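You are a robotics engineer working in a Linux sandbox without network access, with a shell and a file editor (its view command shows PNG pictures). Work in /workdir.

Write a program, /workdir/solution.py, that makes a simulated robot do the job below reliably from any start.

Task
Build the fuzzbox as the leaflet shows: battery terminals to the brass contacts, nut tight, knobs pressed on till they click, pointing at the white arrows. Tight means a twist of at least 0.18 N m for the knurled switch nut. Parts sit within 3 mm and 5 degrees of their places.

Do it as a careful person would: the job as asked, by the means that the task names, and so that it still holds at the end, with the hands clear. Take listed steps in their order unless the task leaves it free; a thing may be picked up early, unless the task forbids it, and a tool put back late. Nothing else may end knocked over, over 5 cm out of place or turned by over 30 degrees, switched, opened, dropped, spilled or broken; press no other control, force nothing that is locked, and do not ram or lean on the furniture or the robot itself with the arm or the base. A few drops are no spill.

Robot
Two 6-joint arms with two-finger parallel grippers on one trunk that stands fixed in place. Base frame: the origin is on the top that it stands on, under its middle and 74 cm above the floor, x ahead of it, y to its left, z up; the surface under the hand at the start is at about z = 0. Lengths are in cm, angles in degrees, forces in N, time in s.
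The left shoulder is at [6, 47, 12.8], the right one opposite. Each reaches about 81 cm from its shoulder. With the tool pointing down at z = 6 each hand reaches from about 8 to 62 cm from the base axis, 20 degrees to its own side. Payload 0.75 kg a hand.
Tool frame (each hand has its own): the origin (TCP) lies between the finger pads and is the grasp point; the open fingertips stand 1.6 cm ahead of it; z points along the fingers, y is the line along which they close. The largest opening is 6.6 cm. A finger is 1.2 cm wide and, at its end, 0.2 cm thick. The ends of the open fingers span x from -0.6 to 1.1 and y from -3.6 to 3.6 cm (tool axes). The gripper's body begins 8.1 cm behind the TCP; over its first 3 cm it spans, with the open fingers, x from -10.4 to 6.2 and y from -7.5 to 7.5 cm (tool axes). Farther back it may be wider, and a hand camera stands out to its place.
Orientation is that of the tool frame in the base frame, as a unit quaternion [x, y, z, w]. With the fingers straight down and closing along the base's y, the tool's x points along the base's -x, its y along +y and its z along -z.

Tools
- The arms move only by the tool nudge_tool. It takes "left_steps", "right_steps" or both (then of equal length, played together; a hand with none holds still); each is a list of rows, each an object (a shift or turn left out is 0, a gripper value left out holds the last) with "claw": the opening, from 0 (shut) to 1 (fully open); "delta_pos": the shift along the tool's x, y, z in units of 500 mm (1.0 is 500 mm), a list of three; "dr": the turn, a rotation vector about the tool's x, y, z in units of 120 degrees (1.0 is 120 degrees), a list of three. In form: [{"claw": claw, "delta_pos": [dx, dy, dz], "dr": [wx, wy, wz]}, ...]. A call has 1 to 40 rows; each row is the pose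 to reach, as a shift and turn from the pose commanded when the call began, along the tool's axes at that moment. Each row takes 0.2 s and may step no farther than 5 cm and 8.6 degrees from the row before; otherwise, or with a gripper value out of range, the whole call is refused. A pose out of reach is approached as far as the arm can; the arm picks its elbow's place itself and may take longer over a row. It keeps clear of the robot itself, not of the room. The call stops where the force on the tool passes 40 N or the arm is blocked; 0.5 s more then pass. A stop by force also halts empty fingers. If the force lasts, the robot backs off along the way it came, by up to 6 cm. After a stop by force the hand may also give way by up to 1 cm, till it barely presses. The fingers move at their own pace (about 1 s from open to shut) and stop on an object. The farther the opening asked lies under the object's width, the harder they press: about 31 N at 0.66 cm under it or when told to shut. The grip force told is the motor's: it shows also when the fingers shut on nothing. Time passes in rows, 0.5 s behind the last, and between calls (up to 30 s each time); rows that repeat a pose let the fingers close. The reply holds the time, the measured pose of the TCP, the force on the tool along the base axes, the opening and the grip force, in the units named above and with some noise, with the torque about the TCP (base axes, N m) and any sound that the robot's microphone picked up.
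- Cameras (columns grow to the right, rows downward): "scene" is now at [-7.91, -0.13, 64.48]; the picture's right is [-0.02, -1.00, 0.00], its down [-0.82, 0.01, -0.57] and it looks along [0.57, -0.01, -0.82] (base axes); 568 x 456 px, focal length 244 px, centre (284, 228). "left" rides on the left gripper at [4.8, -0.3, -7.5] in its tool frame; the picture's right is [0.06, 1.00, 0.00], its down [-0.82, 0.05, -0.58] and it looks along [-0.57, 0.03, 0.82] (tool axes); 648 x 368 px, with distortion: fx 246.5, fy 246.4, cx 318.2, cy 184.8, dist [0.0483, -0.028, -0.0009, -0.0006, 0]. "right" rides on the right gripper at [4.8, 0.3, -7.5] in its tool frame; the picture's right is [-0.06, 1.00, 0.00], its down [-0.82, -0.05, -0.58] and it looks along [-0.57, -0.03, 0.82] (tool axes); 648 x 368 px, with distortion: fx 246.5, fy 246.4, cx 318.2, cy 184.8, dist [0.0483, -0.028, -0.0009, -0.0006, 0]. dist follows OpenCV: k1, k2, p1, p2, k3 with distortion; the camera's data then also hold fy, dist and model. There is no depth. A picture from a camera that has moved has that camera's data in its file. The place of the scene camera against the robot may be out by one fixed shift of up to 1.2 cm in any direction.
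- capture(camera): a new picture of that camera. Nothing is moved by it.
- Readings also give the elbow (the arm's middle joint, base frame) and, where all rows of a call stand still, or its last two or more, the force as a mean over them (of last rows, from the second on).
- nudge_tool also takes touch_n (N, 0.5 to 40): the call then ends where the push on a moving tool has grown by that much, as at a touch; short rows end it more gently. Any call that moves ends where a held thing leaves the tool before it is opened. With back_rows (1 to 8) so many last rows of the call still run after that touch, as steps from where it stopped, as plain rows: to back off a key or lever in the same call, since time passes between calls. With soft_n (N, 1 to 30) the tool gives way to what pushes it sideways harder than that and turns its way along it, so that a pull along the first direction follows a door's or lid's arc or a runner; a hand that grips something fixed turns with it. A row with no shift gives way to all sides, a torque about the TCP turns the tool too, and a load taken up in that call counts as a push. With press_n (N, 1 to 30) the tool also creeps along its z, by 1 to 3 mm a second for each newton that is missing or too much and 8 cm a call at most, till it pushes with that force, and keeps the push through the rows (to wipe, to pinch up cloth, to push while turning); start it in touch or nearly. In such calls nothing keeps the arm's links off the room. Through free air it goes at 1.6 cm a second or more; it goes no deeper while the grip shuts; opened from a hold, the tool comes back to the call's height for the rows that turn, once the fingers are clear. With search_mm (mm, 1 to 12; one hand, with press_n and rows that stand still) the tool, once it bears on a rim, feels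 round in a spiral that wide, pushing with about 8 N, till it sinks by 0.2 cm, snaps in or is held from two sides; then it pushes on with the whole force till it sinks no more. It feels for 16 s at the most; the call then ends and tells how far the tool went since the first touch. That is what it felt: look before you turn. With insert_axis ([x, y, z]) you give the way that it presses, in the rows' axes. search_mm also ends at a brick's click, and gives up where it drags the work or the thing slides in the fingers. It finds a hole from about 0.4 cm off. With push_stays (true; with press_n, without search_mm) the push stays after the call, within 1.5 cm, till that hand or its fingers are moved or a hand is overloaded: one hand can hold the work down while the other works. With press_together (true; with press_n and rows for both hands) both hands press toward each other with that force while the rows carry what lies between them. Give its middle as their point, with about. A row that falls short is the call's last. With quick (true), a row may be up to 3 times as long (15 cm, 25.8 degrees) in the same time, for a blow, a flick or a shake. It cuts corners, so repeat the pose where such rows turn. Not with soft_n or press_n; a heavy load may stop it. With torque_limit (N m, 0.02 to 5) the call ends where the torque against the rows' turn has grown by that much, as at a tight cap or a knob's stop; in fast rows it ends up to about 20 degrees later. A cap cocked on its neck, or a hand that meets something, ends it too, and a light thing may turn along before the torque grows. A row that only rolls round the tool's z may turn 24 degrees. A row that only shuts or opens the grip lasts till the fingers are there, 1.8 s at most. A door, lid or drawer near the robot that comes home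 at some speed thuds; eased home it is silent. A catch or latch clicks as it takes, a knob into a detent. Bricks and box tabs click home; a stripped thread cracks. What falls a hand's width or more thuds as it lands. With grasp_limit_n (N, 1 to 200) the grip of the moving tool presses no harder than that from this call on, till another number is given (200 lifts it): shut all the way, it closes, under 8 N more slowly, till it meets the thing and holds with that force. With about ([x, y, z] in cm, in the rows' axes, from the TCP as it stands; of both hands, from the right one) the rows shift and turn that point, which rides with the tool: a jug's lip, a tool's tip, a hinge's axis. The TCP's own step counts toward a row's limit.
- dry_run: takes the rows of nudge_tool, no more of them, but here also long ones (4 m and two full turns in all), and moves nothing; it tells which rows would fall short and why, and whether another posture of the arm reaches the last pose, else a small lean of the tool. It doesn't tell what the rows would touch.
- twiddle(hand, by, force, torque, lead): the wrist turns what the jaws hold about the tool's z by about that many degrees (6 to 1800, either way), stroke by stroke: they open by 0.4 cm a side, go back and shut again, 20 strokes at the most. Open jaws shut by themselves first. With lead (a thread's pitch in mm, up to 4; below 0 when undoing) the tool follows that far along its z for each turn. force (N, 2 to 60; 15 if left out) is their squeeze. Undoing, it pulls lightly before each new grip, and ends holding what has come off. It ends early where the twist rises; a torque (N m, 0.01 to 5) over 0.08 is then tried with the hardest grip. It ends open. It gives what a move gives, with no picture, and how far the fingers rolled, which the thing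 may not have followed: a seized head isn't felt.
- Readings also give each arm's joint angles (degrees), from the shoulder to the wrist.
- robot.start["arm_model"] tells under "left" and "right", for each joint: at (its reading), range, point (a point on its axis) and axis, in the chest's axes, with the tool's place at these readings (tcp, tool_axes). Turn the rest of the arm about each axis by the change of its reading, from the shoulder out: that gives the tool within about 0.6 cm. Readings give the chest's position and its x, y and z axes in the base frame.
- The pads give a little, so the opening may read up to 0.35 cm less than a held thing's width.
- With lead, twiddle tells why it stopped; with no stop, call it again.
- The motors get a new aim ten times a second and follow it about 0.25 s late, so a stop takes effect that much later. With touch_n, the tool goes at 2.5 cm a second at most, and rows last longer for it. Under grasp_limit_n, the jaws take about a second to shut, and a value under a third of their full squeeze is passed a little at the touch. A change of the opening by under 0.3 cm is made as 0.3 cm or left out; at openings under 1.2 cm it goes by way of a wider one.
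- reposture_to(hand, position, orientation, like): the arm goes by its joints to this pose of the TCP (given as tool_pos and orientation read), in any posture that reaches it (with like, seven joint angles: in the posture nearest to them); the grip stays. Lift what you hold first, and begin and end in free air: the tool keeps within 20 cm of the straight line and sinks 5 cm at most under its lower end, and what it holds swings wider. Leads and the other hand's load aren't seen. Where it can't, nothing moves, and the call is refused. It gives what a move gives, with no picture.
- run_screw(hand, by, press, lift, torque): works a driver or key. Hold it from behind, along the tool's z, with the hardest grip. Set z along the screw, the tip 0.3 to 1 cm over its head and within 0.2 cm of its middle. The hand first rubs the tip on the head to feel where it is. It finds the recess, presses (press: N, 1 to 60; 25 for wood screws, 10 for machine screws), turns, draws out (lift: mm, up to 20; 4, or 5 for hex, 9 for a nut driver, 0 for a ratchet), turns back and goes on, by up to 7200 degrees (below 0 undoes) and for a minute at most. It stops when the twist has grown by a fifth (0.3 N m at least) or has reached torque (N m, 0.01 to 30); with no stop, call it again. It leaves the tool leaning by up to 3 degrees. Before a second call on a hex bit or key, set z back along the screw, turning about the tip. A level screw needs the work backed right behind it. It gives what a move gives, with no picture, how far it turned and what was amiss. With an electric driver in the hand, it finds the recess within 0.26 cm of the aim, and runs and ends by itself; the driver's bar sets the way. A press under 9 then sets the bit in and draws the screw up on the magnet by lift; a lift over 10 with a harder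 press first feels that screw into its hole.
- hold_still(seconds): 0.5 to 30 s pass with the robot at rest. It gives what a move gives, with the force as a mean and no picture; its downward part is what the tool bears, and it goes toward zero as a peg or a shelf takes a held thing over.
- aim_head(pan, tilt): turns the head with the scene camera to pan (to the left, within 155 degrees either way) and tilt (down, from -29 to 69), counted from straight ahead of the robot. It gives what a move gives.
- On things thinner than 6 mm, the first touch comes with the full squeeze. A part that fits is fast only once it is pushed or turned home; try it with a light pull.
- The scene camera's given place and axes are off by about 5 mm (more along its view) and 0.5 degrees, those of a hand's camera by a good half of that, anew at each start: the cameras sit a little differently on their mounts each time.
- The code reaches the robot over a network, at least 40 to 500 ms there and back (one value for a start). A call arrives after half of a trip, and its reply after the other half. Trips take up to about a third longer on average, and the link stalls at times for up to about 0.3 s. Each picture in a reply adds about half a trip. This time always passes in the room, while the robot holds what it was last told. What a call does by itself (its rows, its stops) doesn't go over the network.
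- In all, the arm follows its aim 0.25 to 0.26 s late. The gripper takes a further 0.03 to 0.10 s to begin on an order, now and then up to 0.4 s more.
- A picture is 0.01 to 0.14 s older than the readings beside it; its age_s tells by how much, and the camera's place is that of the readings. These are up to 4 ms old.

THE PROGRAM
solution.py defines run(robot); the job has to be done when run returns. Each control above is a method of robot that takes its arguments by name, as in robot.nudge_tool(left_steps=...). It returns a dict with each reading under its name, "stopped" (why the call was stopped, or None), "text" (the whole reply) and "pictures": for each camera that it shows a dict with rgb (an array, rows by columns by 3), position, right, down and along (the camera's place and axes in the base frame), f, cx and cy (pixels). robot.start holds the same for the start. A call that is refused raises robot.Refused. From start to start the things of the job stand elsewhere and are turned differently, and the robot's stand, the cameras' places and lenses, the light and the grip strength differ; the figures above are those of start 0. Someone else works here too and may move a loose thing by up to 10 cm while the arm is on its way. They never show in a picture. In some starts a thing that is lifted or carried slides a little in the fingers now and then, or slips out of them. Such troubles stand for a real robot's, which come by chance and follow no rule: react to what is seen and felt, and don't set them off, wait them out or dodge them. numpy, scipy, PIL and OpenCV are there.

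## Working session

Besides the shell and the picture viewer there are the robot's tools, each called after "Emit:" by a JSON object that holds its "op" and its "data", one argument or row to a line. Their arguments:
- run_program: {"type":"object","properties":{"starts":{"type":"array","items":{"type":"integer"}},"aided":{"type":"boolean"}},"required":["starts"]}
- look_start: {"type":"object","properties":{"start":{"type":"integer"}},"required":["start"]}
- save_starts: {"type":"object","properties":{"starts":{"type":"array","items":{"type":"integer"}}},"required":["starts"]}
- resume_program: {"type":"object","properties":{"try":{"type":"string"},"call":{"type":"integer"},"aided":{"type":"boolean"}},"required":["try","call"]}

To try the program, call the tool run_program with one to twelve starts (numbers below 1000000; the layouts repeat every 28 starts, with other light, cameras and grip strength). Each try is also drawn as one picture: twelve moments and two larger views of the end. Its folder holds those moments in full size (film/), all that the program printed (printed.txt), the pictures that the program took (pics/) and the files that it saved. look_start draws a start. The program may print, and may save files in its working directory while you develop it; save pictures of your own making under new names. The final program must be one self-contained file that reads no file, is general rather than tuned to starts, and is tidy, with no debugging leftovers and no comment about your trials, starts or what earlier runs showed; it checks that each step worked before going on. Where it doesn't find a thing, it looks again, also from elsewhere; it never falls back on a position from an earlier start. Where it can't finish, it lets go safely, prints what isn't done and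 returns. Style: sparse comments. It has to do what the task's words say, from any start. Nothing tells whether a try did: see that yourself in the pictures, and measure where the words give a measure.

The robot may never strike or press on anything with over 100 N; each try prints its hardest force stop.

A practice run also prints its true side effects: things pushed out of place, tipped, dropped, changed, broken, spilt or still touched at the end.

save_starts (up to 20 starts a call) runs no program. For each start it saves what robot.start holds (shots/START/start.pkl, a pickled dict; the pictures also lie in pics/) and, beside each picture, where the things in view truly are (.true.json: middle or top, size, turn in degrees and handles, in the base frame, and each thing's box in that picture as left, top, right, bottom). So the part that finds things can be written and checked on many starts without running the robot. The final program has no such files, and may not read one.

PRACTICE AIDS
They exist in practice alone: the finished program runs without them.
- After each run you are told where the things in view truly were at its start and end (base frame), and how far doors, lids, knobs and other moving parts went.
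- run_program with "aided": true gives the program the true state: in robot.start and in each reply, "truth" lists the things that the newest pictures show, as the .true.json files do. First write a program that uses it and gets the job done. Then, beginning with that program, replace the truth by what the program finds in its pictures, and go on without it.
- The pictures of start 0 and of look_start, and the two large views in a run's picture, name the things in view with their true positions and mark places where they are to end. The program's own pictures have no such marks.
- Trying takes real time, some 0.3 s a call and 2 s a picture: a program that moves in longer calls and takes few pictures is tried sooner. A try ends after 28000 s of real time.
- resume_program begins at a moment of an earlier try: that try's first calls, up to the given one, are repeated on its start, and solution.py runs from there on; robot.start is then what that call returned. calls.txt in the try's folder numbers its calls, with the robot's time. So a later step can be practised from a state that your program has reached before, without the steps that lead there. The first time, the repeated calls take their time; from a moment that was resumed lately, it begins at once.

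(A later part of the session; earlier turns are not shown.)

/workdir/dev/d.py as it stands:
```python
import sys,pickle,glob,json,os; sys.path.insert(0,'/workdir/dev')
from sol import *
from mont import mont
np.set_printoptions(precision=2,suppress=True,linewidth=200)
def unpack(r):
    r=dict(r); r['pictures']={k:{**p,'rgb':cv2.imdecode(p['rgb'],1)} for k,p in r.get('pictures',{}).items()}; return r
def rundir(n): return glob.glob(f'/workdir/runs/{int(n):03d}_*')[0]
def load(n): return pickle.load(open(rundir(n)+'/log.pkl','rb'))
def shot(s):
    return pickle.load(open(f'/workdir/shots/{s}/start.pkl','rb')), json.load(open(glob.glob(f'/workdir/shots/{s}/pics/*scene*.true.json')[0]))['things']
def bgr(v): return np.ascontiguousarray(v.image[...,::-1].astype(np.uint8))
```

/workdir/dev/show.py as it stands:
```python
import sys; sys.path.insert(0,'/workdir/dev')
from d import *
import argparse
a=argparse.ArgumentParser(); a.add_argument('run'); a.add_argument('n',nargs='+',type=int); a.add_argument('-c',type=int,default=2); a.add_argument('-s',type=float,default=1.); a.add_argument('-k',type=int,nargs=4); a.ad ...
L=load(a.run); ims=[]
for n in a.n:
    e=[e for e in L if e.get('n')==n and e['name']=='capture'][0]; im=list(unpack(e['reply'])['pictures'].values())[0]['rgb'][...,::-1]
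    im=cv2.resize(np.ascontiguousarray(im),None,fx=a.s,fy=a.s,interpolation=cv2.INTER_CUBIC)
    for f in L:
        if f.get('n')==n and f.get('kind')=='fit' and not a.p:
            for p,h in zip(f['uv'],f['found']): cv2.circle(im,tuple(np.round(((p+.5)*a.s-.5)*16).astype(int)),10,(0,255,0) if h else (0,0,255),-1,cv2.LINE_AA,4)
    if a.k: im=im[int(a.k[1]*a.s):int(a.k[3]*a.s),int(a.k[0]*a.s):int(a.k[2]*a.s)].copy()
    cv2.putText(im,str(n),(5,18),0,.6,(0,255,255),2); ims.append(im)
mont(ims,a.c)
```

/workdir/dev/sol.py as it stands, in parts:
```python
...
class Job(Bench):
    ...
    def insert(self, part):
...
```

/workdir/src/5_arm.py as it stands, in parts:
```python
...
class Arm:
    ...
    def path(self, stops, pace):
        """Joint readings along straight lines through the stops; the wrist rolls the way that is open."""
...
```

View /workdir/runs/022_start4/film.png

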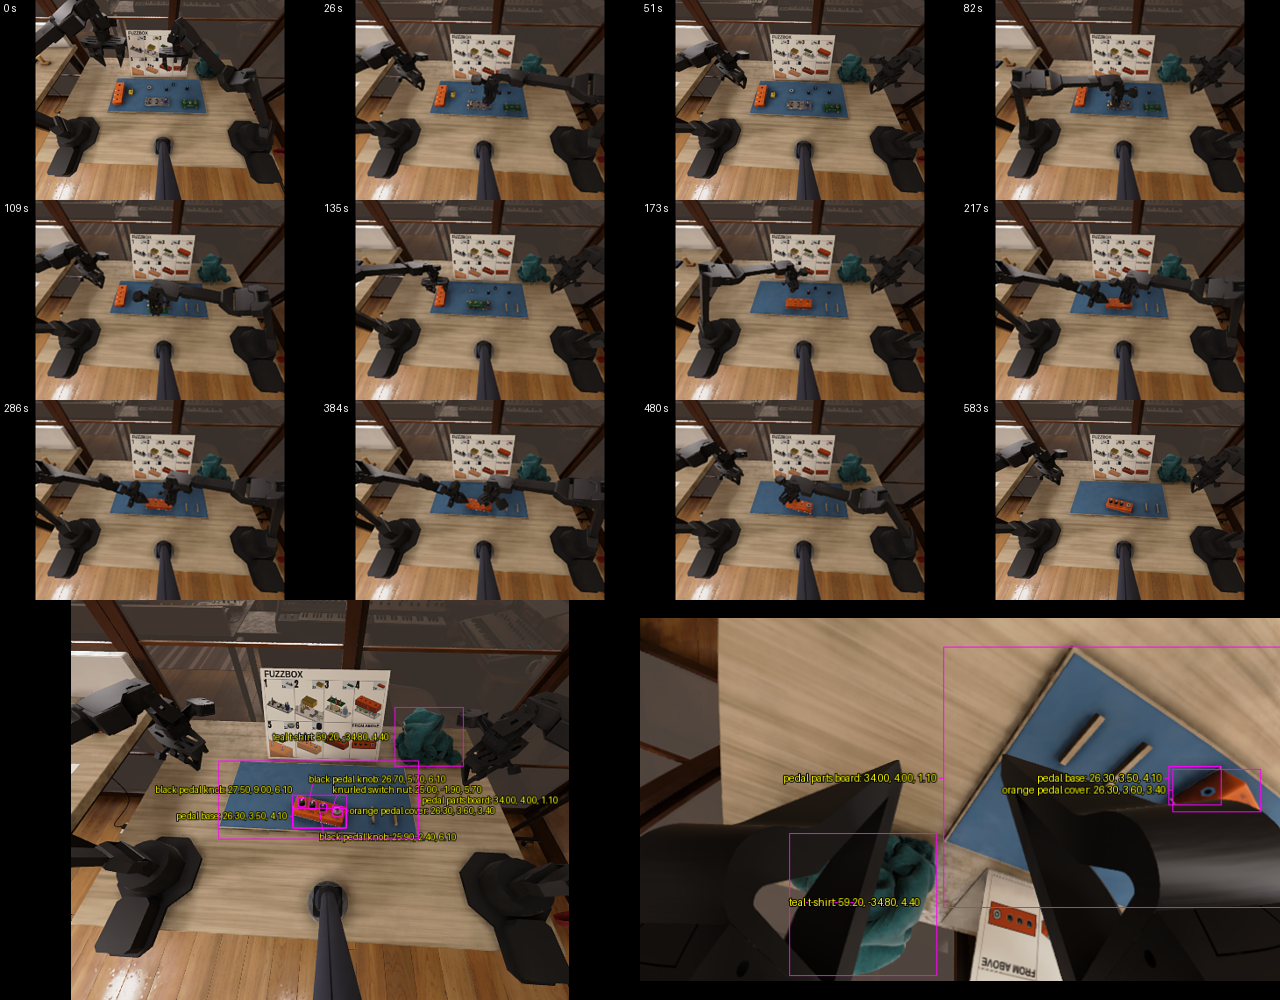

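```bash
cd /workdir && python3 - <<'E'
import sys; sys.path.insert(0,'dev')
from d import *
L=load(22) if False else pickle.load(open('runs/022_start4/log.pkl','rb'))
for e in L:
    n=e.get('n',0)
    if e.get('kind')=='move' and (205<n<228 or 243<n<262): print(n,e['side'],'q',e['q'],'lag',e['aim']-e['q'],'way',e['way'],'trim1',e['trim'][:,1],e['trim'][:,2])
    if 'reply' in e and 214<n<224 and e['name']!='capture': r=e['reply']; print('   ',n,e['name'],r['left_tool_pos'],r['left_ft_force'],r['right_tool_pos'],r['right_ft_force'],e['args'].get('position',''))
E
sed -n '/CHECKPOINT nut/,/CHECKPOINT tight/p' runs/022_start5/printed.txt | grep -v "grip 4.0\|roll -" | cut -c1-150 | tail -52; grep -n "MISS\|LOWER\|trouble\|BAD" runs/022_start*/printed.txt | cut -c1-150
```

```text
207 right q [  68.12   30.45   75.69   -3.05   71.72 -150.9 ] lag [ 0.18 -1.66  0.54  0.12 -0.42 -0.01] way [ 1. -1.  1. -1. -1. -1.] trim1 [0.82 0.69] [0.34 0.6 ]
208 right q [  68.26   30.42   77.02   -3.28   70.13 -150.62] lag [ 0.1   0.93 -0.16  0.34  0.14 -0.02] way [ 1.  1.  1. -1. -1.  1.] trim1 [0.93 0.75] [0.13 0.48]
209 right q [  68.3    30.56   76.54   -3.03   70.37 -150.57] lag [ 0.08  0.9  -0.64  0.36  0.44 -0.15] way [ 1.  1. -1.  1.  1. -1.] trim1 [0.99 0.79] [0.09 0.42]
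    215 nudge_tool [26.32, 11.41, 6.22] [-0.7, -0.2, 13.9] [24.89, -0.9, 6.71] [-0.2, -1.4, 0.9] 
215 right q [  68.77   30.61   76.71   -2.85   70.47 -150.41] lag [-0.03  0.8   0.25  0.5   0.06  0.01] way [ 1.  1.  1.  1. -1. -1.] trim1 [0.99 0.79] [0.09 0.42]
    216 nudge_tool [26.32, 11.41, 6.22] [-0.2, -0.2, 13.2] [24.91, -0.95, 6.74] [-0.6, -4.4, -0.6] 
    217 nudge_tool [26.33, 11.4, 6.25] [-0.4, -0.5, 1.1] [24.61, -0.63, 6.77] [1.7, 1.5, -0.1] 
    218 nudge_tool [26.33, 11.4, 6.25] [-0.6, 0.1, 0.6] [24.59, -0.67, 6.81] [-1.0, -2.2, -1.5] 
    219 nudge_tool [26.33, 11.4, 6.26] [-0.1, -0.5, 0.8] [24.48, -0.62, 6.82] [1.5, 3.9, 0.7] 
    220 reposture_to [26.34, 11.4, 6.26] [0.5, 0.7, -0.8] [24.46, -0.62, 6.8] [-0.4, 0.4, 0.8] [np.float64(24.433877362298357), np.float64(-0.5509618043262954), np.float64(7.196329682247189)]
    222 nudge_tool [26.34, 11.4, 6.27] [-0.5, -0.2, 0.3] [24.39, -0.89, 6.47] [-0.4, -0.2, 7.8] 
222 right q [  69.15   31.05   76.41   -2.42   71.28 -151.11] lag [ 0.09  0.25  0.67 -0.37  0.13  0.19] way [ 1.  1.  1. -1.  1. -1.] trim1 [0.8  0.68] [0.24 0.5 ]
    223 nudge_tool [26.37, 11.38, 6.28] [0.3, 0.2, 0.3] [24.31, -1.21, 6.49] [2.2, 5.6, -0.9] 
223 right q [  69.2    30.58   77.18   -2.67   71.25 -150.77] lag [ 0.06 -2.43  0.12 -0.34 -0.19  0.17] way [ 1. -1.  1. -1. -1.  1.] trim1 [0.68 0.47] [0.15 0.45]
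224 right q [  69.23   31.     76.49   -2.94   71.3  -150.76] lag [ 0.03  0.07 -0.32 -0.19 -0.18  0.17] way [ 1.  1. -1. -1. -1.  1.] trim1 [0.54 0.38] [0.19 0.51]
225 right q [  69.32   30.54   77.16   -3.11   71.09 -150.76] lag [-0.06 -2.69  0.08 -0.05 -0.1   0.2 ] way [ 1. -1.  1. -1. -1.  1.] trim1 [0.42 0.17] [0.1  0.46]
226 right q [  69.32   30.57   77.2    -3.13   70.88 -150.38] lag [-0.27  0.2  -0.96  0.01  0.19 -0.17] way [-1.  1. -1. -1. -1.  1.] trim1 [0.42 0.17] [0.01 0.3 ]
244 left q [  41.29    1.46  129.96   84.19   42.39 -119.9 ] lag [ 0.12  0.25 -0.19 -1.6  -0.18  0.83] way [-1. -1. -1. -1.  1.  1.] trim1 [0.89 0.74] [0.04 0.38]
245 left q [ 28.1  -22.59 116.97   0.79  81.8    0.53] lag [ 1.56  2.23 -0.69 -2.3   0.83  1.59] way [-1.  1. -1. -1.  1.  1.] trim1 [1.1  0.86] [0.01 0.32]
246 right q [55.71 46.38 44.3  -2.71 87.62 26.41] lag [ 0.08 -0.27 -0.89  0.03  0.36  0.06] way [ 1.  1. -1.  1.  1.  1.] trim1 [0.24 0.03] [-0.19  0.14]
249 right q [ 55.22  38.49  65.24   1.53  67.83 -32.86] lag [-0.11 -3.01  0.48  0.11 -0.72 -0.14] way [-1. -1.  1.  1. -1. -1.] trim1 [ 0.14 -0.14] [-0.04  0.23]
251 right q [ 55.14  39.66  66.55   1.71  65.12 -33.89] lag [-0.01 -0.85  0.8  -0.14 -0.41 -0.24] way [-1.  1.  1.  1. -1. -1.] trim1 [-0.07 -0.26] [0.17 0.35]
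252 right q [ 55.35  40.24  67.88   1.39  63.38 -34.1 ] lag [ 0.06 -0.89  0.55 -0.12 -0.32 -0.2 ] way [ 1.  1.  1. -1. -1. -1.] trim1 [-0.27 -0.38] [0.23 0.38]
253 right q [ 55.39  39.66  67.07   1.34  64.55 -34.17] lag [ 0.02 -3.32  0.   -0.   -0.19  0.04] way [ 1. -1. -1. -1.  1. -1.] trim1 [-0.35 -0.51] [0.33 0.56]
254 right q [ 55.33  39.74  68.14   1.64  63.47 -34.37] lag [ 0.08 -0.66  0.48 -0.08 -0.52  0.18] way [ 1.  1.  1.  1. -1. -1.] trim1 [-0.37 -0.53] [0.31 0.55]
257 right q [ 55.41  38.44  66.35   1.37  66.71 -34.28] lag [ 0.02 -3.11  0.04  0.06 -0.48  0.31] way [ 1. -1. -1.  1.  1.  1.] trim1 [-0.38 -0.54] [0.38 0.68]
259 right q [72.31 47.72 41.25 -7.21 79.06 22.08] lag [ 0.06  0.09 -1.64 -0.4   0.75  0.16] way [ 1.  1. -1. -1.  1.  1.] trim1 [-0.17 -0.42] [0.26 0.47]
261 right q [72.35 47.83 42.38 -7.69 78.02 21.13] lag [ 0.06 -0.75 -0.23 -0.42 -0.1  -0.16] way [ 1.  1.  1. -1. -1. -1.] trim1 [-0.27 -0.48] [0.05 0.35]
[202] R roll 300 -> -150 tw 0.05 w 2.64 z 7.40 f [-1.9 -2.6 -2.6]  
  [205] right cover ok  n=109/116 sh=0.94 su=4.6 [ 0.19 -0.24 -0.09 -0.32 -0.25 -1.23]
[206] t=309.2 Rs [26.92 -1.78  7.47] y-145 err [-0.01  0.06 -0.02] [-0.1  0.1 -0.3] f [-0.6 -1.5  1.4] w 4.06   
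[207] R grip 0.0 -> 2.67 f [ 2.3  5.1 -0.2]  
[208] R roll 300 -> -150 tw 0.04 w 2.49 z 7.36 f [0.8 6.9 0.6]  
  [211] right cover BAD n=110/116 sh=0.95 su=7.3 [ 0.21 -0.39 -0.12 -0.49 -0.37 -1.83]
  [211] right cover ok  n=108/114 sh=0.95 su=1.7 [ 0.19 -0.34 -0.06 -0.02 -0.02 -2.18]
[212] t=325.3 Rs [26.4  -1.95  7.41] y-144 err [ 0.07 -0.08 -0.09] [-1.2  0.5 -0.2] f [-1.3 -3.3  0.2] w 4.0   
[213] R grip 0.0 -> 2.64 f [ 0.8  3.7 -0.1]  
[214] R roll 300 -> -150 tw 0.05 w 2.49 z 7.26 f [-0.7 -0.9 -0.8]  
  [217] right cover ok  n=100/105 sh=0.95 su=5.5 [ 0.19 -0.27 -0.08 -0.29 -0.24 -1.58]
[218] R grip 0.0 -> 2.67 f [ 2.9  7.9 -0.4]  
[219] R roll 300 -> -149 tw 0.08 w 2.64 z 7.24 f [-0.1  4.8  1.2]  
  [222] right cover BAD n=91/103 sh=0.88 su=7.2 [ 0.21 -0.37 -0.1  -0.41 -0.38 -1.8 ]
  [222] right cover ok  n=92/103 sh=0.89 su=1.6 [ 0.19 -0.32 -0.04  0.02 -0.04 -2.15]
[223] t=355.2 Rs [25.66 -2.19  7.29] y-144 err [ 0.03 -0.03 -0.08] [-1.7  0.9  0.1] f [-0.7 -1.9  0.1] w 4.03   
[224] R grip 0.0 -> 2.67 f [1.9 6.5 2.4]  
[225] R roll 300 -> -149 tw 0.09 w 2.49 z 7.11 f [-0.5 -3.8  4.7]  
  [228] right cover ok  n=77/93 sh=0.83 su=3.5 [ 0.36 -0.1  -0.06 -0.1  -0.26 -0.29]
[229] t=372.2 Rs [25.62 -2.36  7.23] y-144 err [-0.04 -0.24 -0.23] [-2.3  1.   0. ] f [ 2.9  7.  -0.8] w 4.0   
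[230] t=373.3 R  [25.62 -2.36  7.83] y-144 err [-0.08 -0.3  -0.1 ] [-0.3  0.1  0.2] f [ 3.   7.6 -0.1] w 4.0   
[231] t=374.5 Rs [25.62 -2.36  7.23] y-144 err [-0.05  0.05  0.4 ] [ 0.5 -0.3  0.1] f [ 0.1 -2.6  1.9] w 4.0   
[232] t=375.7 Rs [25.62 -2.36  7.23] y-144 err [ 0.08 -0.    0.23] [ 0.3 -0.3  0.1] f [-2.  -3.3 -0.4] w 4.0   
[233] R grip 0.0 -> 2.49 f [-0.2  2.4  0.1]  
[234] R roll 300 -> -149 tw 0.08 w 2.49 z 7.42 f [-2.2 -3.5  0.2]  
  [237] right cover ok  n=102/107 sh=0.95 su=2.8 [ 0.19 -0.14 -0.08 -0.16 -0.2  -0.49]
[238] t=391.2 Rs [25.55 -2.43  7.17] y-144 err [0.11 0.19 0.35] [ 0.4 -0.4  0.1] f [0.8 0.8 2.2] w 4.0   
[239] t=392.4 Rs [25.55 -2.43  7.17] y-144 err [-0.12 -0.04 -0.11] [-0.1  0.2 -0.1] f [0.3 0.3 2.3] w 4.0   
[240] t=393.5 Rs [25.55 -2.43  7.17] y-144 err [-0.09 -0.1  -0.16] [-0.3  0.1 -0.1] f [-2.2 -6.4 -0.8] w 4.0   
[241] R grip 0.0 -> 2.67 f [-0.2  1.1 -0.8]  
[242] R roll 300 -> -11 tw -0.1 w 2.64 z 7.10 f [-1.  -3.3  0.1] stopped in row 17 (right hand): the torque grew by the amount asked; the commanded po
turned 2258.4000037567102 [0.02, 0.05, 0.04, 0.05, 0.08, 0.09, 0.08]
[245] R RESYNC [25.25 -2.3   7.63]
  [246] right cover BAD n=97/110 sh=0.88 su=9.0 [ 0.44 -0.44 -0.12 -0.56 -0.55 -1.99]
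  [246] right cover ok  n=96/107 sh=0.90 su=2.1 [ 0.41 -0.37 -0.03  0.02 -0.04 -2.42]
[247] t=406.9 Rs [24.97 -2.78  7.17] y-143 err [ 0.09 -0.13 -0.2 ] [-2.4  0.8 -0.1] f [ 0.6 -0.7  1.9] w 4.06   
[248] t=408.1 R  [24.97 -2.78  7.77] y-143 err [-0.01 -0.07 -0.58] [-1.4  0.9 -0.1] f [ 2.   6.1 -1.3] w 4.06   
[249] t=409.2 Rs [24.97 -2.78  7.17] y-143 err [-0.01 -0.08 -0.23] [-1.6  0.9 -0.1] f [-1.1 -2.9  4.1] w 4.03   
[250] t=410.4 R  [24.97 -2.78  7.77] y-143 err [ 0.   -0.13 -0.47] [-1.   0.4  0.1] f [ 2.7  5.8 -0.3] w 4.06   
[251] t=411.6 Rs [24.97 -2.78  7.17] y-143 err [-0.   -0.12 -0.14] [-1.1  0.5  0.1] f [-2.7 -2.9  0.6] w 4.06   
[252] R grip 0.0 -> 2.64 f [-2.5 -3.9 -0.2]  
[253] R roll 10 -> 141 tw 0.19 w 2.52 z 7.08 f [-2.1 -2.9 -0.4]  
[254] R roll 4 -> 137 tw 0.37 w 2.49 z 7.09 f [-2.1  0.1 -0.3]  
[255] R roll 2 -> 135 tw 0.33 w 2.49 z 7.09 f [-3.  -2.4  0.9]  
twists [0, 0.19, 0.37, 0.33]
  [257] right cover ok  n=104/121 sh=0.86 su=1.9 [ 0.15 -0.06 -0.05 -0.05 -0.08  0.  ]
  [257] right nut ok  n=57/76 sh=0.75 su=3.3 [-0.05  0.09  0.24 -0.76 -0.41  0.18]
nut height 0.23263071335505092
[259] t=424.8 R  [ 27. -35.  20.] y30 err [-0.1  -0.25 -0.12] [-0.4  0.5 -0.2] f [4.3 3.2 0.2] w 4.0   
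[260] t=426.2 L  [26.73 11.79 10.81] y-98 err [ 0.17 -0.18  1.2 ] [-1.9 -0.7  0.3] f [-1.5  0.  -4. ] w 0.0   
[261] t=430.4 L  [27. 35. 20.] y-30 err [0.28 0.23 0.47] [-1.3 -1.   1.1] f [-2.4  2.2 -3. ] w 0.0   
CHECKPOINT tight call 261 base [26.3   2.74  1.37] -102.0
runs/022_start4/printed.txt:50:LOWER battery True aside [0. 0.] off [ 0.01  0.05  0.09  0.18  0.14 -0.31]
runs/022_start4/printed.txt:55:MISS battery [-0.02  0.03  0.22  0.22  1.69 -0.2 ]
runs/022_start4/printed.txt:78:  [64] right base BAD n=0/0 sh=0.00 su=0.0 [0. 0. 0. 0. 0. 0.]
runs/022_start4/printed.txt:86:LOWER circuit board True aside [0. 0.] off [-0.1  -0.07  0.08  0.05 -0.16  0.1 ]
runs/022_start4/printed.txt:91:MISS circuit board [-0.09 -0.07 -0.04 -0.3  -0.07  0.11]
runs/022_start4/printed.txt:98:  [76] left cover BAD n=130/219 sh=0.59 su=0.5 [ 0.03  0.04 -0.17  1.17  0.04  0.  ]
runs/022_start4/printed.txt:112:  [86] left base BAD n=6/9 sh=0.67 su=0.3 [ 0.02  0.02  0.02  0.02 -0.04  0.  ]
runs/022_start4/printed.txt:118:  [89] left base BAD n=0/0 sh=0.00 su=0.0 [0. 0. 0. 0. 0. 0.]
runs/022_start4/printed.txt:119:  [89] left circuit board BAD n=0/0 sh=0.00 su=0.0 [0. 0. 0. 0. 0. 0.]
runs/022_start4/printed.txt:131:LOWER cover True aside [0. 0.] off [ 0.   -0.03 -0.08 -0.09 -0.11 -0.06]
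runs/022_start4/printed.txt:135:  [100] left circuit board BAD n=25/36 sh=0.69 su=3.2 [-0.06 -0.06  0.15 -0.05 -0.01  0.54]
runs/022_start4/printed.txt:137:MISS cover [-0.02 -0.03  0.01 -0.54 -0.16 -0.14]
runs/022_start4/printed.txt:171:LOWER nut True aside [0. 0.] off [-0.09  0.07  0.04  0.37  0.28 -0.68]
runs/022_start4/printed.txt:176:MISS nut [-0.02 -0.05  0.34 -1.65  0.21 -0.66]
runs/022_start4/printed.txt:257:  [206] right cover BAD n=107/111 sh=0.96 su=8.9 [ 0.16 -0.5  -0.08 -0.66 -0.39 -2.06]
runs/022_start4/printed.txt:274:  [221] right cover BAD n=98/104 sh=0.94 su=8.2 [ 0.12 -0.4  -0.08 -0.5  -0.32 -2.13]
runs/022_start4/printed.txt:336:LOWER knob True aside [0. 0.] off [ 0.01 -0.05  0.05 -0.17 -1.07  0.37]
runs/022_start4/printed.txt:346:MISS knob [-0.01 -0.04  0.09 -0.16 -1.1  -0.42]
runs/022_start4/printed.txt:379:LOWER knob True aside [0. 0.] off [ 0.04 -0.04  0.21  0.75 -1.21 -3.79]
runs/022_start4/printed.txt:396:MISS knob [ 0.06  0.01  0.2   1.61 -0.39  1.01]
runs/022_start4/printed.txt:430:LOWER knob True aside [0. 0.] off [-0.03 -0.03  0.09 -0.58 -3.18  5.32]
runs/022_start4/printed.txt:447:MISS knob [ 0.   -0.06  0.11 -0.07 -0.56  0.96]
runs/022_start5/printed.txt:49:LOWER battery False aside [0. 0.] off [ 0.06  0.06  0.7   0.17 -0.36 -0.17]
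runs/022_start5/printed.txt:64:LOWER battery True aside [0. 0.] off [ 0.02  0.05  0.28  0.14 -0.46  0.11]
runs/022_start5/printed.txt:69:MISS battery [-0.1   0.03  0.4   0.29  0.62  0.37]
runs/022_start5/printed.txt:94:  [76] right base BAD n=0/0 sh=0.00 su=0.0 [0. 0. 0. 0. 0. 0.]
runs/022_start5/printed.txt:104:LOWER circuit board True aside [0. 0.] off [-0.07 -0.03  0.14  0.73  0.63  0.08]
runs/022_start5/printed.txt:109:MISS circuit board [-0.11 -0.03  0.05  0.81  0.75 -0.01]
runs/022_start5/printed.txt:129:trouble: stopped in row 5 (left hand): the held thing left the tool; the commanded pose is now the measured one
runs/022_start5/printed.txt:152:  [122] left base BAD n=13/14 sh=0.93 su=0.7 [-0.05  0.08  0.01  0.06  0.02  0.08]
runs/022_start5/printed.txt:158:  [125] left base BAD n=0/0 sh=0.00 su=0.0 [0. 0. 0. 0. 0. 0.]
runs/022_start5/printed.txt:159:  [125] left circuit board BAD n=0/0 sh=0.00 su=0.0 [0. 0. 0. 0. 0. 0.]
runs/022_start5/printed.txt:172:  [135] left circuit board BAD n=12/14 sh=0.86 su=1.4 [ 0.07  0.01  0.   -0.   -0.   -0.03]
runs/022_start5/printed.txt:173:LOWER cover False aside [0. 0.] off [ 0.02  0.07  0.41 -0.06  1.1  -0.27]
runs/022_start5/printed.txt:177:  [137] left base BAD n=0/0 sh=0.00 su=0.0 [0. 0. 0. 0. 0. 0.]
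runs/022_start5/printed.txt:178:  [137] left circuit board BAD n=0/0 sh=0.00 su=0.0 [0. 0. 0. 0. 0. 0.]
runs/022_start5/printed.txt:191:LOWER cover True aside [0. 0.] off [ 0.17  0.05 -0.13 -0.18 -0.14 -0.51]
runs/022_start5/printed.txt:195:  [149] left circuit board BAD n=25/32 sh=0.78 su=2.4 [-0.05  0.07  0.1   0.04 -0.01 -0.33]
runs/022_start5/printed.txt:197:MISS cover [ 0.08  0.04 -0.03 -0.66 -0.07 -0.5 ]
runs/022_start5/printed.txt:229:LOWER nut True aside [0. 0.] off [-0.05  0.09 -0.08  1.49  0.78  0.37]
runs/022_start5/printed.txt:234:MISS nut [ 0.01 -0.12  0.33  1.3   0.7   0.36]
runs/022_start5/printed.txt:258:  [196] right cover BAD n=111/116 sh=0.96 su=8.4 [ 0.22 -0.36 -0.1  -0.56 -0.42 -2.23]
runs/022_start5/printed.txt:274:  [211] right cover BAD n=110/116 sh=0.95 su=7.3 [ 0.21 -0.39 -0.12 -0.49 -0.37 -1.83]
runs/022_start5/printed.txt:286:  [222] right cover BAD n=91/103 sh=0.88 su=7.2 [ 0.21 -0.37 -0.1  -0.41 -0.38 -1.8 ]
runs/022_start5/printed.txt:312:  [246] right cover BAD n=97/110 sh=0.88 su=9.0 [ 0.44 -0.44 -0.12 -0.56 -0.55 -1.99]
runs/022_start5/printed.txt:362:LOWER knob True aside [0. 0.] off [-0.05 -0.03  0.04 -0.4  -1.4   3.36]
runs/022_start5/printed.txt:382:MISS knob [-0.08 -0.03  0.02  0.27 -0.56  0.18]
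runs/022_start5/printed.txt:414:LOWER knob True aside [0. 0.] off [-0.05 -0.04  0.01  0.23 -0.62  0.53]
runs/022_start5/printed.txt:420:MISS knob [-0.04 -0.04  0.05  0.7  -0.26 -0.01]
runs/022_start5/printed.txt:453:LOWER knob True aside [0. 0.] off [-0.05 -0.05  0.08 -0.17 -0.72  0.85]
runs/022_start5/printed.txt:461:MISS knob [-0.02 -0.05  0.09  1.23 -0.42  0.08]
```

```bash
cd /workdir && python3 - <<'E'
import sys; sys.path.insert(0,'dev')
from d import *
for run in ('022_start4','022_start5'):
  L=pickle.load(open(f'runs/{run}/log.pkl','rb'))
  for side in ('right','left'):
    print(run,side,' '.join(f"{e['n']}:{e['trim'][0,1]:.1f}/{e['trim'][1,1]:.1f}" for e in [e for e in L if e.get('kind')=='move' and e['side']==side and not e['opts'].get('touching')][::2]))
E
sed -n '30,70p;112,150p' runs/022_start5/printed.txt | cut -c1-170
```

```text
022_start4 right 3:0.1/0.2 7:0.5/0.4 11:0.9/0.8 50:1.1/0.9 54:1.2/1.0 58:1.2/0.9 62:1.1/0.9 65:1.0/0.8 73:1.1/0.9 139:1.1/1.0 149:0.9/0.9 151:0.9/0.9 163:0.8/0.8 165:0.9/0.8 172:1.0/0.9 179:0.9/0.8 181:1.1/0.9 188:1.1/0.9 190:0.9/0.8 207:0.8/0.7 209:1.0/0.8 222:0.8/0.7 224:0.5/0.4 226:0.4/0.2 246:0.2/0.0 251:-0.1/-0.3 253:-0.3/-0.5 257:-0.4/-0.5 261:-0.3/-0.5 264:-0.4/-0.6 266:-0.5/-0.6 279:-0.3/-0.3 284:-0.2/-0.3 288:-0.2/-0.3 293:-0.3/-0.4 296:-0.5/-0.6 311:-0.5/-0.5 316:-0.3/-0.2 319:-0.2/-0.2 324:-0.0/-0.1 327:-0.0/-0.1 330:-0.1/-0.2 345:-0.2/-0.3
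022_start4 left 2:0.1/0.2 16:0.5/0.4 20:0.5/0.4 24:0.6/0.5 29:0.6/0.5 33:0.5/0.3 37:0.6/0.4 40:0.7/0.4 49:0.7/0.5 77:0.8/0.5 80:0.6/0.4 85:0.5/0.2 88:0.5/0.3 91:0.5/0.2 101:0.6/0.3 105:0.7/0.4 107:0.7/0.4 111:0.7/0.4 115:0.5/0.2 118:0.5/0.2 126:0.5/0.4 131:0.6/0.5 133:0.8/0.5 245:1.1/0.9
022_start5 right 3:0.1/0.2 7:0.5/0.4 11:0.7/0.7 60:0.9/1.0 64:1.2/1.1 66:1.2/1.1 70:1.0/0.9 74:0.7/0.8 77:0.6/0.7 79:0.6/0.7 87:0.7/0.8 184:0.8/0.9 186:0.7/0.8 191:0.5/0.6 198:0.6/0.7 200:0.5/0.6 212:0.3/0.5 229:0.2/0.4 231:0.5/0.6 238:0.7/0.7 240:0.7/0.7 248:0.3/0.4 250:0.1/0.1 259:0.0/0.0 265:0.2/0.1 268:0.1/0.0 270:0.1/-0.0 275:-0.0/-0.2 278:-0.0/-0.2 298:0.0/-0.1 303:-0.1/-0.2 307:-0.0/-0.1 311:0.1/0.0 314:0.1/-0.0 323:0.2/0.1 329:0.1/0.0 331:0.1/0.0 337:0.1/-0.0 340:-0.1/-0.1 351:-0.2/-0.3
022_start5 left 2:0.1/0.2 16:0.5/0.4 20:0.6/0.6 24:0.8/0.8 28:0.7/0.8 32:0.7/0.7 36:0.8/0.8 39:0.9/0.8 41:0.7/0.7 48:0.6/0.6 57:0.6/0.6 88:0.7/0.7 93:0.8/0.7 95:1.0/0.8 99:1.0/0.9 104:1.0/0.9 109:0.6/0.6 112:0.3/0.4 114:-0.1/0.1 116:-0.2/-0.1 121:-0.2/-0.2 124:-0.2/-0.2 127:-0.4/-0.4 136:-0.4/-0.4 139:-0.3/-0.3 148:-0.3/-0.3 152:-0.1/-0.2 155:-0.1/-0.2 160:-0.1/-0.1 163:-0.1/-0.2 166:-0.1/-0.2 175:-0.0/-0.0 179:-0.0/-0.1 261:0.3/0.3
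[32] t=65.0 L  [43.13 26.36  5.54] y-51 err [ 0.11 -0.04  0.06] [-0.1  0.2  0.1] f [ 0.  -0.9 -3.5] w 2.55   
  [33] left battery ok  n=78/101 sh=0.77 su=1.6 [ 0.02 -0.05 -0.05 -1.21 -0.26 -0.9 ]
  hold battery pad at [0.14 0.03 0.19] up [-0.37  0.02 -0.93]
[34] t=68.8 L  [27.65  6.66  8.12] y-90 err [-0.23  0.05 -0.07] [ 0.2 -0.5 -0.5] f [-3.3  5.2 -0.5] w 2.55 off [-0.06 -0.21  3.95  0.46  0.18 -0.5 ]  
  [35] left battery ok  n=84/104 sh=0.81 su=0.8 [ 0.    0.02 -0.    0.25 -0.37  0.47]
  hold battery pad at [0.14 0.02 0.19] up [-0.36  0.02 -0.93]
  [35] left base ok  n=210/237 sh=0.89 su=1.2 [ 0.07  0.07  0.04  0.28 -0.16  0.08]
[36] t=70.5 L  [27.59  6.65  8.12] y-90 err [-0.07  0.1  -0.11] [-0.1 -0.1 -0.2] f [-3.5  4.2 -1.2] w 2.55 off [-0.1  -0.06  3.92  0.07 -0.08 -0.18]  
[37] t=71.8 Ls [27.59  6.65  6.79] y-90 err [ 0.05  0.19 -0.05] [ 0.2 -0.2  0.1] f [ 0.8 -0.8  2. ] w 2.55 off [-0.2   0.07  2.65  0.24  0.24  0.07]  
  [38] left battery ok  n=75/94 sh=0.80 su=0.6 [ 0.02  0.01 -0.01  0.3  -0.2   0.32]
  hold battery pad at [0.13 0.01 0.2 ] up [-0.36  0.01 -0.93]
  [38] left base ok  n=265/296 sh=0.90 su=1.1 [ 0.02  0.01 -0.02  0.1   0.07 -0.01]
[39] t=73.5 Ls [27.57  6.66  6.25] y-90 err [-0.03  0.08 -0.13] [0.2 0.  0.2] f [-0.5  0.5  1.5] w 2.55 off [-0.08 -0.03  2.02 -0.01  0.18  0.19]  
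[40] t=74.6 Ls [27.57  6.66  6.25] y-90 err [ 0.13 -0.22 -0.04] [ 0.  -0.   0.1] f [-3.2  4.8 -1.8] w 2.55 off [0.22 0.13 2.11 0.02 0.01 0.12]  
[41] t=75.8 Ls [27.57  6.66  6.25] y-90 err [ 0.1  -0.12 -0.02] [ 0.6  0.3 -0.4] f [-2.8  3.4 -0.3] w 2.55 off [ 0.09  0.09  2.14 -0.34  0.55 -0.4 ]  
[42] t=77.2 Lt [27.57  6.66  5.5 ] y-90 err [ 0.02 -0.1   0.04] [-0.1  0.2 -0.3] f [ 0.4 -0.6  2.3] w 2.55 off [ 0.1   0.02  1.44 -0.16 -0.07 -0.3 ]  
[43] t=78.5 Lt [27.57  6.66  4.93] y-90 err [ 0.04 -0.06  0.01] [-0.3 -0.1 -0.2] f [1.3 2.6 7.5] w 2.55 off [ 0.07  0.05  0.84  0.1  -0.27 -0.16]  
[44] t=79.9 Lt [27.57  6.66  4.36] y-90 err [ 0.05 -0.03  0.45] [-0.3 -0.2 -0.1] f [-0.5  4.8 10.9] w 2.55 off [ 0.05  0.06  0.72  0.24 -0.31 -0.07]  
[45] t=81.2 Lt [27.57  6.66  3.8 ] y-90 err [ 0.05 -0.04  1.  ] [-0.4 -0.2 -0.2] f [-2.9 13.2 22.2] w 2.55 off [ 0.06  0.06  0.7   0.17 -0.36 -0.17]  
LOWER battery False aside [0. 0.] off [ 0.06  0.06  0.7   0.17 -0.36 -0.17]
[46] t=82.6 L  [27.62  6.62  6.7 ] y-90 err [-0.06 -0.21 -0.  ] [0.  0.3 0.3] f [ 0.   0.3 -4.5] w 2.55 off [ 0.27 -0.01  2.6  -0.08 -0.33  0.12]  
  [47] left battery ok  n=75/94 sh=0.80 su=1.1 [ 0.03 -0.    0.02 -0.01 -2.62  0.02]
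  hold battery pad at [0.16 0.01 0.17] up [-0.32  0.01 -0.95]
  [47] left base ok  n=249/290 sh=0.86 su=0.9 [ 0.07  0.03  0.02  0.1  -0.04  0.02]
[48] t=84.2 Ls [27.56  6.56  6.22] y-90 err [ 0.07 -0.24  0.07] [-0.1 -0.1  0.2] f [-3.2  5.8 -0.2] w 2.55 off [ 0.24  0.07  2.22  0.05 -0.12  0.21]  
[49] t=85.5 Ls [27.56  6.56  6.22] y-90 err [ 0.06  0.01 -0.06] [ 0.7 -0.  -0.4] f [-2.7  4.2 -0.7] w 2.55 off [-0.03  0.06  2.09  0.02  0.73 -0.43]  
[50] t=86.9 Lt [27.56  6.56  5.47] y-90 err [0.06 0.09 0.19] [-0.  0. -0.] f [ 1. -1.  2.] w 2.55 off [-0.09  0.06  1.59 -0.02 -0.04 -0.03]  
[51] t=88.2 Lt [27.56  6.56  4.9 ] y-90 err [0.04 0.13 0.23] [-0.2  0.1  0.2] f [ 1.9 -1.2  2.3] w 2.55 off [-0.12  0.03  1.07 -0.09 -0.22  0.23]  
[52] t=89.6 Lt [27.56  6.56  4.34] y-90 err [-0.    0.14  0.27] [-0.2  0.   0. ] f [-0.5 -0.4  4.2] w 2.55 off [-0.13 -0.    0.53 -0.   -0.16  0.03]  
[53] t=90.9 Lt [27.56  6.56  3.77] y-90 err [0.03 0.06 0.67] [-0.4 -0.1 -0.1] f [-0.2  5.2 12.2] w 2.55 off [-0.04  0.03  0.37  0.07 -0.41 -0.06]  
[54] t=92.2 Lt [27.56  6.56  3.47] y-90 err [0.05 0.06 0.87] [-0.6 -0.2 -0.1] f [-2.   6.1 14. ] w 2.55 off [-0.04  0.06  0.27  0.22 -0.58 -0.06]  
  [55] left battery ok  n=70/84 sh=0.83 su=0.3 [-0.03 -0.    0.02  0.06  0.18  0.07]
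  hold battery pad at [0.18 0.01 0.15] up [-0.32  0.01 -0.95]
  [55] left base ok  n=239/297 sh=0.80 su=0.7 [ 0.05  0.04  0.01  0.05 -0.06 -0.07]
LOWER battery True aside [0. 0.] off [ 0.02  0.05  0.28  0.14 -0.46  0.11]
[56] L grip 3.9 -> 3.94 f [-1.4  1.2 -1.1]  
[57] t=95.6 L  [27.52  6.61  7.59] y-90 err [-0.11  0.16 -0.07] [0.  0.1 0.2] f [ 0.4  0.4 -4.1] w 3.94   
  [58] left base ok  n=303/341 sh=0.89 su=0.3 [-0.01  0.   -0.01  0.04  0.02 -0.01]
  [58] left battery ok  n=97/98 sh=0.99 su=1.7 [-0.13 -0.02  0.13  0.15  1.09  0.26]
MISS battery [-0.1   0.03  0.4   0.29  0.62  0.37]
  [58] left base ok  n=301/339 sh=0.89 su=0.3 [ 0.    0.   -0.    0.02 -0.   -0.  ]
CHECKPOINT cir call 86 base [27.53  4.26  1.34] -90.0
[87] t=137.9 R  [ 27. -35.  20.] y30 err [-0.25 -0.11 -0.4 ] [0.6 0.1 0.1] f [2.9 2.1 1.2] w 5.68   
[88] t=140.3 L  [29.77 26.97 13.5 ] y-73 err [0.07 0.13 0.27] [-0.3  0.1 -0.4] f [-4.3  4.3 -1.5] w 3.94   
[89] L grip 6.6 -> 6.61 f [ 1.9 -2.   0.5]  
  [90] left cover ok  n=198/199 sh=0.99 su=0.8 [-0.33  0.07 -0.21 -0.53  0.08 -0.41]
[91] t=145.9 L  [28.81 27.18  7.33] y-73 err [ 0.1  -0.19  0.39] [-0.2 -0.3 -0.2] f [ 1.3 -1.1  3.1] w 6.61   
  [92] left cover ok  n=225/228 sh=0.99 su=0.8 [ 0.02  0.02 -0.03 -0.16 -0.18 -0.  ]
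[93] t=147.5 Ls [28.82 27.19  5.61] y-73 err [ 0.05 -0.25  0.29] [-0.2 -0.2 -0.3] f [ 0.9 -1.4  2.2] w 6.61   
[94] t=148.7 Ls [28.82 27.19  5.61] y-73 err [-0.01 -0.15  0.17] [-0.2 -0.  -0.1] f [0.7 0.  2.7] w 6.61   
[95] t=149.9 Ls [28.82 27.19  4.51] y-73 err [0.06 0.17 0.11] [-0.2  0.1  0.1] f [ 0.3 -1.5  2.7] w 6.61   
[96] t=151.1 Ls [28.82 27.19  4.51] y-73 err [ 0.02  0.07 -0.02] [-0.   0.   0.1] f [-3.5  2.7 -0.8] w 6.61   
  [97] left cover ok  n=188/210 sh=0.90 su=0.9 [ 0.03  0.03 -0.    0.34 -0.02  0.06]
[98] L grip 0.0 -> 5.74 f [-1.5  1.1 -1.1]  
[99] t=154.7 L  [28.83 27.2   6.54] y-73 err [-0.12  0.12 -0.07] [ 0.1  0.2 -0.1] f [ 0.6  0.1 -5.6] w 5.74   
  [100] left cover ok  n=174/195 sh=0.89 su=2.4 [-0.04 -0.01 -0.4  -0.28 -0.25  0.2 ]
  hold cover pad at [ 0.06 -0.    0.37] up [ 0.01 -0.   -1.  ]
[101] t=157.3 L  [20.51  5.86 12.14] y-90 err [ 7.33 19.36  0.04] [-0.4  0.8 15.8] f [ 0.3 -0.1  0.7] w 0.0  stopped in row 5 (left hand): the held thing left the tool; t
trouble: stopped in row 5 (left hand): the held thing left the tool; the commanded pose is now the measured one
[102] R grip 6.6 -> 6.58 f [-1.  -0.7  0.9]  
[104] L RESYNC [27.03 34.89 19.75]
[104] t=161.8 L  [27. 35. 20.] y-30 err [ 0.03 -0.11 -0.25] [0.  0.4 0.2] f [ 0.4 -0.2  2.6] w 0.0   
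[106] t=164.6 L  [29.51 27.1  13.5 ] y-73 err [-0.17  0.05 -0.89] [0.8 0.6 0. ] f [-3.2  3.3  0.2] w 0.0   
[107] L grip 6.6 -> 6.61 f [ 1.2 -0.2  1.9]  
  [108] left cover ok  n=207/207 sh=1.00 su=0.9 [-0.38  0.09 -0.18 -0.03  0.03 -0.12]
[109] t=170.5 L  [28.58 27.25  7.35] y-72 err [-0.24  0.14 -0.58] [0.7 0.7 0. ] f [1.  0.4 2.2] w 6.61   
  [110] left cover ok  n=230/240 sh=0.96 su=1.0 [ 0.05 -0.01 -0.03 -0.31 -0.27  0.  ]
[111] t=172.1 Ls [28.58 27.24  5.63] y-72 err [-0.1   0.12 -0.33] [ 0.3  0.8 -0.2] f [ 1.2 -1.5  2.8] w 6.61   
[112] t=173.2 Ls [28.58 27.24  4.53] y-72 err [-0.07  0.14 -0.21] [0.2 0.4 0.1] f [ 0.9 -0.7  3.8] w 6.61   
[113] t=174.4 L  [28.58 27.24  5.13] y-72 err [ 0.02  0.06 -0.48] [0.5 0.4 0. ] f [-0.7 -0.1 -3.8] w 6.61   
[114] t=175.5 Ls [28.58 27.24  4.53] y-72 err [ 0.08 -0.12 -0.33] [ 0.2  0.5 -0.1] f [ 1.1 -1.   2.6] w 6.61   
[115] t=176.7 L  [28.58 27.24  5.13] y-72 err [-0.19  0.17 -0.54] [ 0.9  0.7 -0.1] f [ 2.8 -2.2 -2.2] w 6.61   
[116] t=177.8 Ls [28.58 27.24  4.53] y-72 err [ 0.03 -0.03  0.02] [ 0.   0.2 -0.3] f [ 0.3 -0.3  2.3] w 6.61   
  [117] left cover ok  n=189/211 sh=0.90 su=0.8 [ 0.02  0.02 -0.03  0.12  0.07  0.04]
[118] L grip 0.0 -> 5.74 f [ 0.1 -0.2 -0.1]  
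[119] t=181.4 L  [28.55 27.19  6.56] y-73 err [-0.06  0.07 -0.17] [0.3 0.3 0.2] f [ 0.6  0.7 -5.2] w 5.74   
  [120] left cover ok  n=175/198 sh=0.88 su=0.3 [-0.01  0.02  0.01  0.24 -0.07  0.  ]
  hold cover pad at [ 0.11 -0.01  0.02] up [ 0.   -0.01 -1.  ]
[121] t=185.4 L  [20.5   5.8  11.79] y-90 err [-0.23 -0.02 -0.04] [ 0.1 -0.1  0.2] f [-2.2  5.9 -2.6] w 5.74   
  [122] left cover ok  n=190/200 sh=0.95 su=5.8 [-0.01 -0.01 -0.72 -0.4  -0.47 -0.  ]
```

```bash
cd /workdir && cat dev/refit.py dev/mont.py && cat > dev/d.py <<'E'
import sys,pickle,glob,json,os; sys.path.insert(0,'/workdir/dev')
from sol import *
from mont import mont
np.set_printoptions(precision=2,suppress=True,linewidth=200)
def unpack(r):
    r=dict(r); r['pictures']={k:{**p,'rgb':cv2.imdecode(p['rgb'],1)} for k,p in r.get('pictures',{}).items()}; return r
def rundir(n):
    n=str(n).split(':'); return sorted(glob.glob(f'/workdir/runs/{int(n[0]):03d}_start'+(n[1] if len(n)>1 else '*')))[0]
def load(n): return pickle.load(open(rundir(n)+'/log.pkl','rb'))
def shot(s):
    return pickle.load(open(f'/workdir/shots/{s}/start.pkl','rb')), json.load(open(glob.glob(f'/workdir/shots/{s}/pics/*scene*.true.json')[0]))['things']
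def bgr(v): return np.ascontiguousarray(v.image[...,::-1].astype(np.uint8))
E
grep -n "MISS knob" -B2 runs/022_start*/printed.txt | cut -c1-150; python3 dev/show.py 22:4 346 -s 3 -c 1 -p -k 150 40 520 260
```

```text
"""refit a part in logged captures: refit.py RUN part n..."""
from d import *
def getview(L,n):
    e=[e for e in L if e.get('n')==n and e['name']=='capture'][0]; v=View(list(unpack(e['reply'])['pictures'].values())[0])
    notes=[f for f in L if f.get('n')==n and f.get('kind')=='fit']; f=notes[-1]
    v.T=f['cam']; v.hide_fingers(f['hand'],f['opening']); return v,notes
MODELS={'nut':nut_model,'knob':knob_model,'cover':cover_model,'base':base_model,'battery':battery_model,'circuit board':board_model}
def draw(v,fits,s=2.6,k=(230,100,420,260),label=''):
    im=cv2.resize(bgr(v),None,fx=s,fy=s,interpolation=cv2.INTER_CUBIC)
    for fit in fits:
        if hasattr(fit,'edges'):
            for p,h in zip(v.project(apply(fit.T,fit.edges.points)),fit.found): cv2.circle(im,tuple(np.round(((p+.5)*s-.5)*16).astype(int)),14,(0,255,0) if h else (0,0,255),-1,cv2.LINE_AA,4)
    im=im[int(k[1]*s):int(k[3]*s),int(k[0]*s):int(k[2]*s)].copy(); cv2.putText(im,str(label),(5,18),0,.6,(0,255,255),2); return im
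import sys,cv2,numpy as np,glob,os
def mont(files,cols=2,scale=1.0,rot=False,out='/workdir/tmp/a.png',crop=None):
    ims=[]
    for f in files:
        im=cv2.imread(f) if isinstance(f,str) else f
        if crop: im=im[crop[1]:crop[3],crop[0]:crop[2]]
        if rot: im=im[::-1,::-1]
        im=cv2.resize(im,None,fx=scale,fy=scale,interpolation=cv2.INTER_CUBIC)
        if isinstance(f,str): cv2.putText(im,os.path.basename(f)[:-4],(5,18),0,0.55,(0,255,255),1)
        ims.append(im)
    h=max(i.shape[0] for i in ims); w=max(i.shape[1] for i in ims)
    ims=[cv2.copyMakeBorder(i,0,h-i.shape[0],0,w-i.shape[1],0) for i in ims]
    while len(ims)%cols: ims.append(np.zeros_like(ims[0]))
    cv2.imwrite(out,np.vstack([np.hstack(ims[i:i+cols]) for i in range(0,len(ims),cols)]))
if __name__=='__main__':
    import argparse
    a=argparse.ArgumentParser(); a.add_argument('run'); a.add_argument('n',nargs='+'); a.add_argument('-c',type=int,default=2); a.add_argument('-s',type=float,default=1.0); a.add_argument('-r',action='store_true'); a.add_argument('-o',default='/workdir/tmp/a.png'); a.add_argument('-k',type=int,nargs=4)
    a=a.parse_args()
    d=glob.glob(f'/workdir/runs/{int(a.run):03d}_*')[0]
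    fs=[]
    for n in a.n: fs+=sorted(glob.glob(f'{d}/pics/{int(n):03d}_*.png'))
    mont(fs,a.c,a.s,a.r,a.o,a.k)
runs/022_start4/printed.txt-344-  [278] right cover ok  n=125/130 sh=0.96 su=1.4 [-0.05  0.06 -0.09 -0.01  0.   -0.12]
runs/022_start4/printed.txt-345-  [278] right knob ok  n=46/52 sh=0.88 su=2.7 [ 0.15 -0.15  0.24 -0.52 -2.09 -0.51]
runs/022_start4/printed.txt:346:MISS knob [-0.01 -0.04  0.09 -0.16 -1.1  -0.42]
--
runs/022_start4/printed.txt-394-  [312] right cover ok  n=159/160 sh=0.99 su=0.3 [ 0.01 -0.02 -0.01 -0.01 -0.04  0.01]
runs/022_start4/printed.txt-395-  [312] right knob ok  n=55/61 sh=0.90 su=2.0 [ 0.1  -0.03  0.22  1.52 -1.08  1.03]
runs/022_start4/printed.txt:396:MISS knob [ 0.06  0.01  0.2   1.61 -0.39  1.01]
--
runs/022_start4/printed.txt-445-  [346] right cover ok  n=183/183 sh=1.00 su=0.7 [ 0.05 -0.01  0.02 -0.04 -0.01  0.04]
runs/022_start4/printed.txt-446-  [346] right knob ok  n=55/61 sh=0.90 su=2.1 [ 0.09 -0.11  0.22 -0.33 -1.34  0.91]
runs/022_start4/printed.txt:447:MISS knob [ 0.   -0.06  0.11 -0.07 -0.56  0.96]
--
runs/022_start5/printed.txt-380-  [297] right cover ok  n=115/119 sh=0.97 su=0.8 [-0.02 -0.02 -0.05  0.01 -0.03  0.19]
runs/022_start5/printed.txt-381-  [297] right knob ok  n=50/57 sh=0.88 su=1.8 [ 0.1  -0.1   0.13  0.05 -1.82  0.53]
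runs/022_start5/printed.txt:382:MISS knob [-0.08 -0.03  0.02  0.27 -0.56  0.18]
--
runs/022_start5/printed.txt-418-  [322] right cover ok  n=154/158 sh=0.97 su=0.8 [ 0.01 -0.01  0.01  0.02 -0.09  0.07]
runs/022_start5/printed.txt-419-  [322] right knob ok  n=53/60 sh=0.88 su=0.5 [ 0.01 -0.    0.05  0.48  0.36 -0.56]
runs/022_start5/printed.txt:420:MISS knob [-0.04 -0.04  0.05  0.7  -0.26 -0.01]
--
runs/022_start5/printed.txt-459-  [352] right cover ok  n=175/179 sh=0.98 su=0.7 [ 0.04 -0.02  0.01  0.01 -0.09  0.08]
runs/022_start5/printed.txt-460-  [352] right knob ok  n=54/58 sh=0.93 su=1.6 [ 0.07 -0.09  0.14  1.43  0.04  0.17]
runs/022_start5/printed.txt:461:MISS knob [-0.02 -0.05  0.09  1.23 -0.42  0.08]
```

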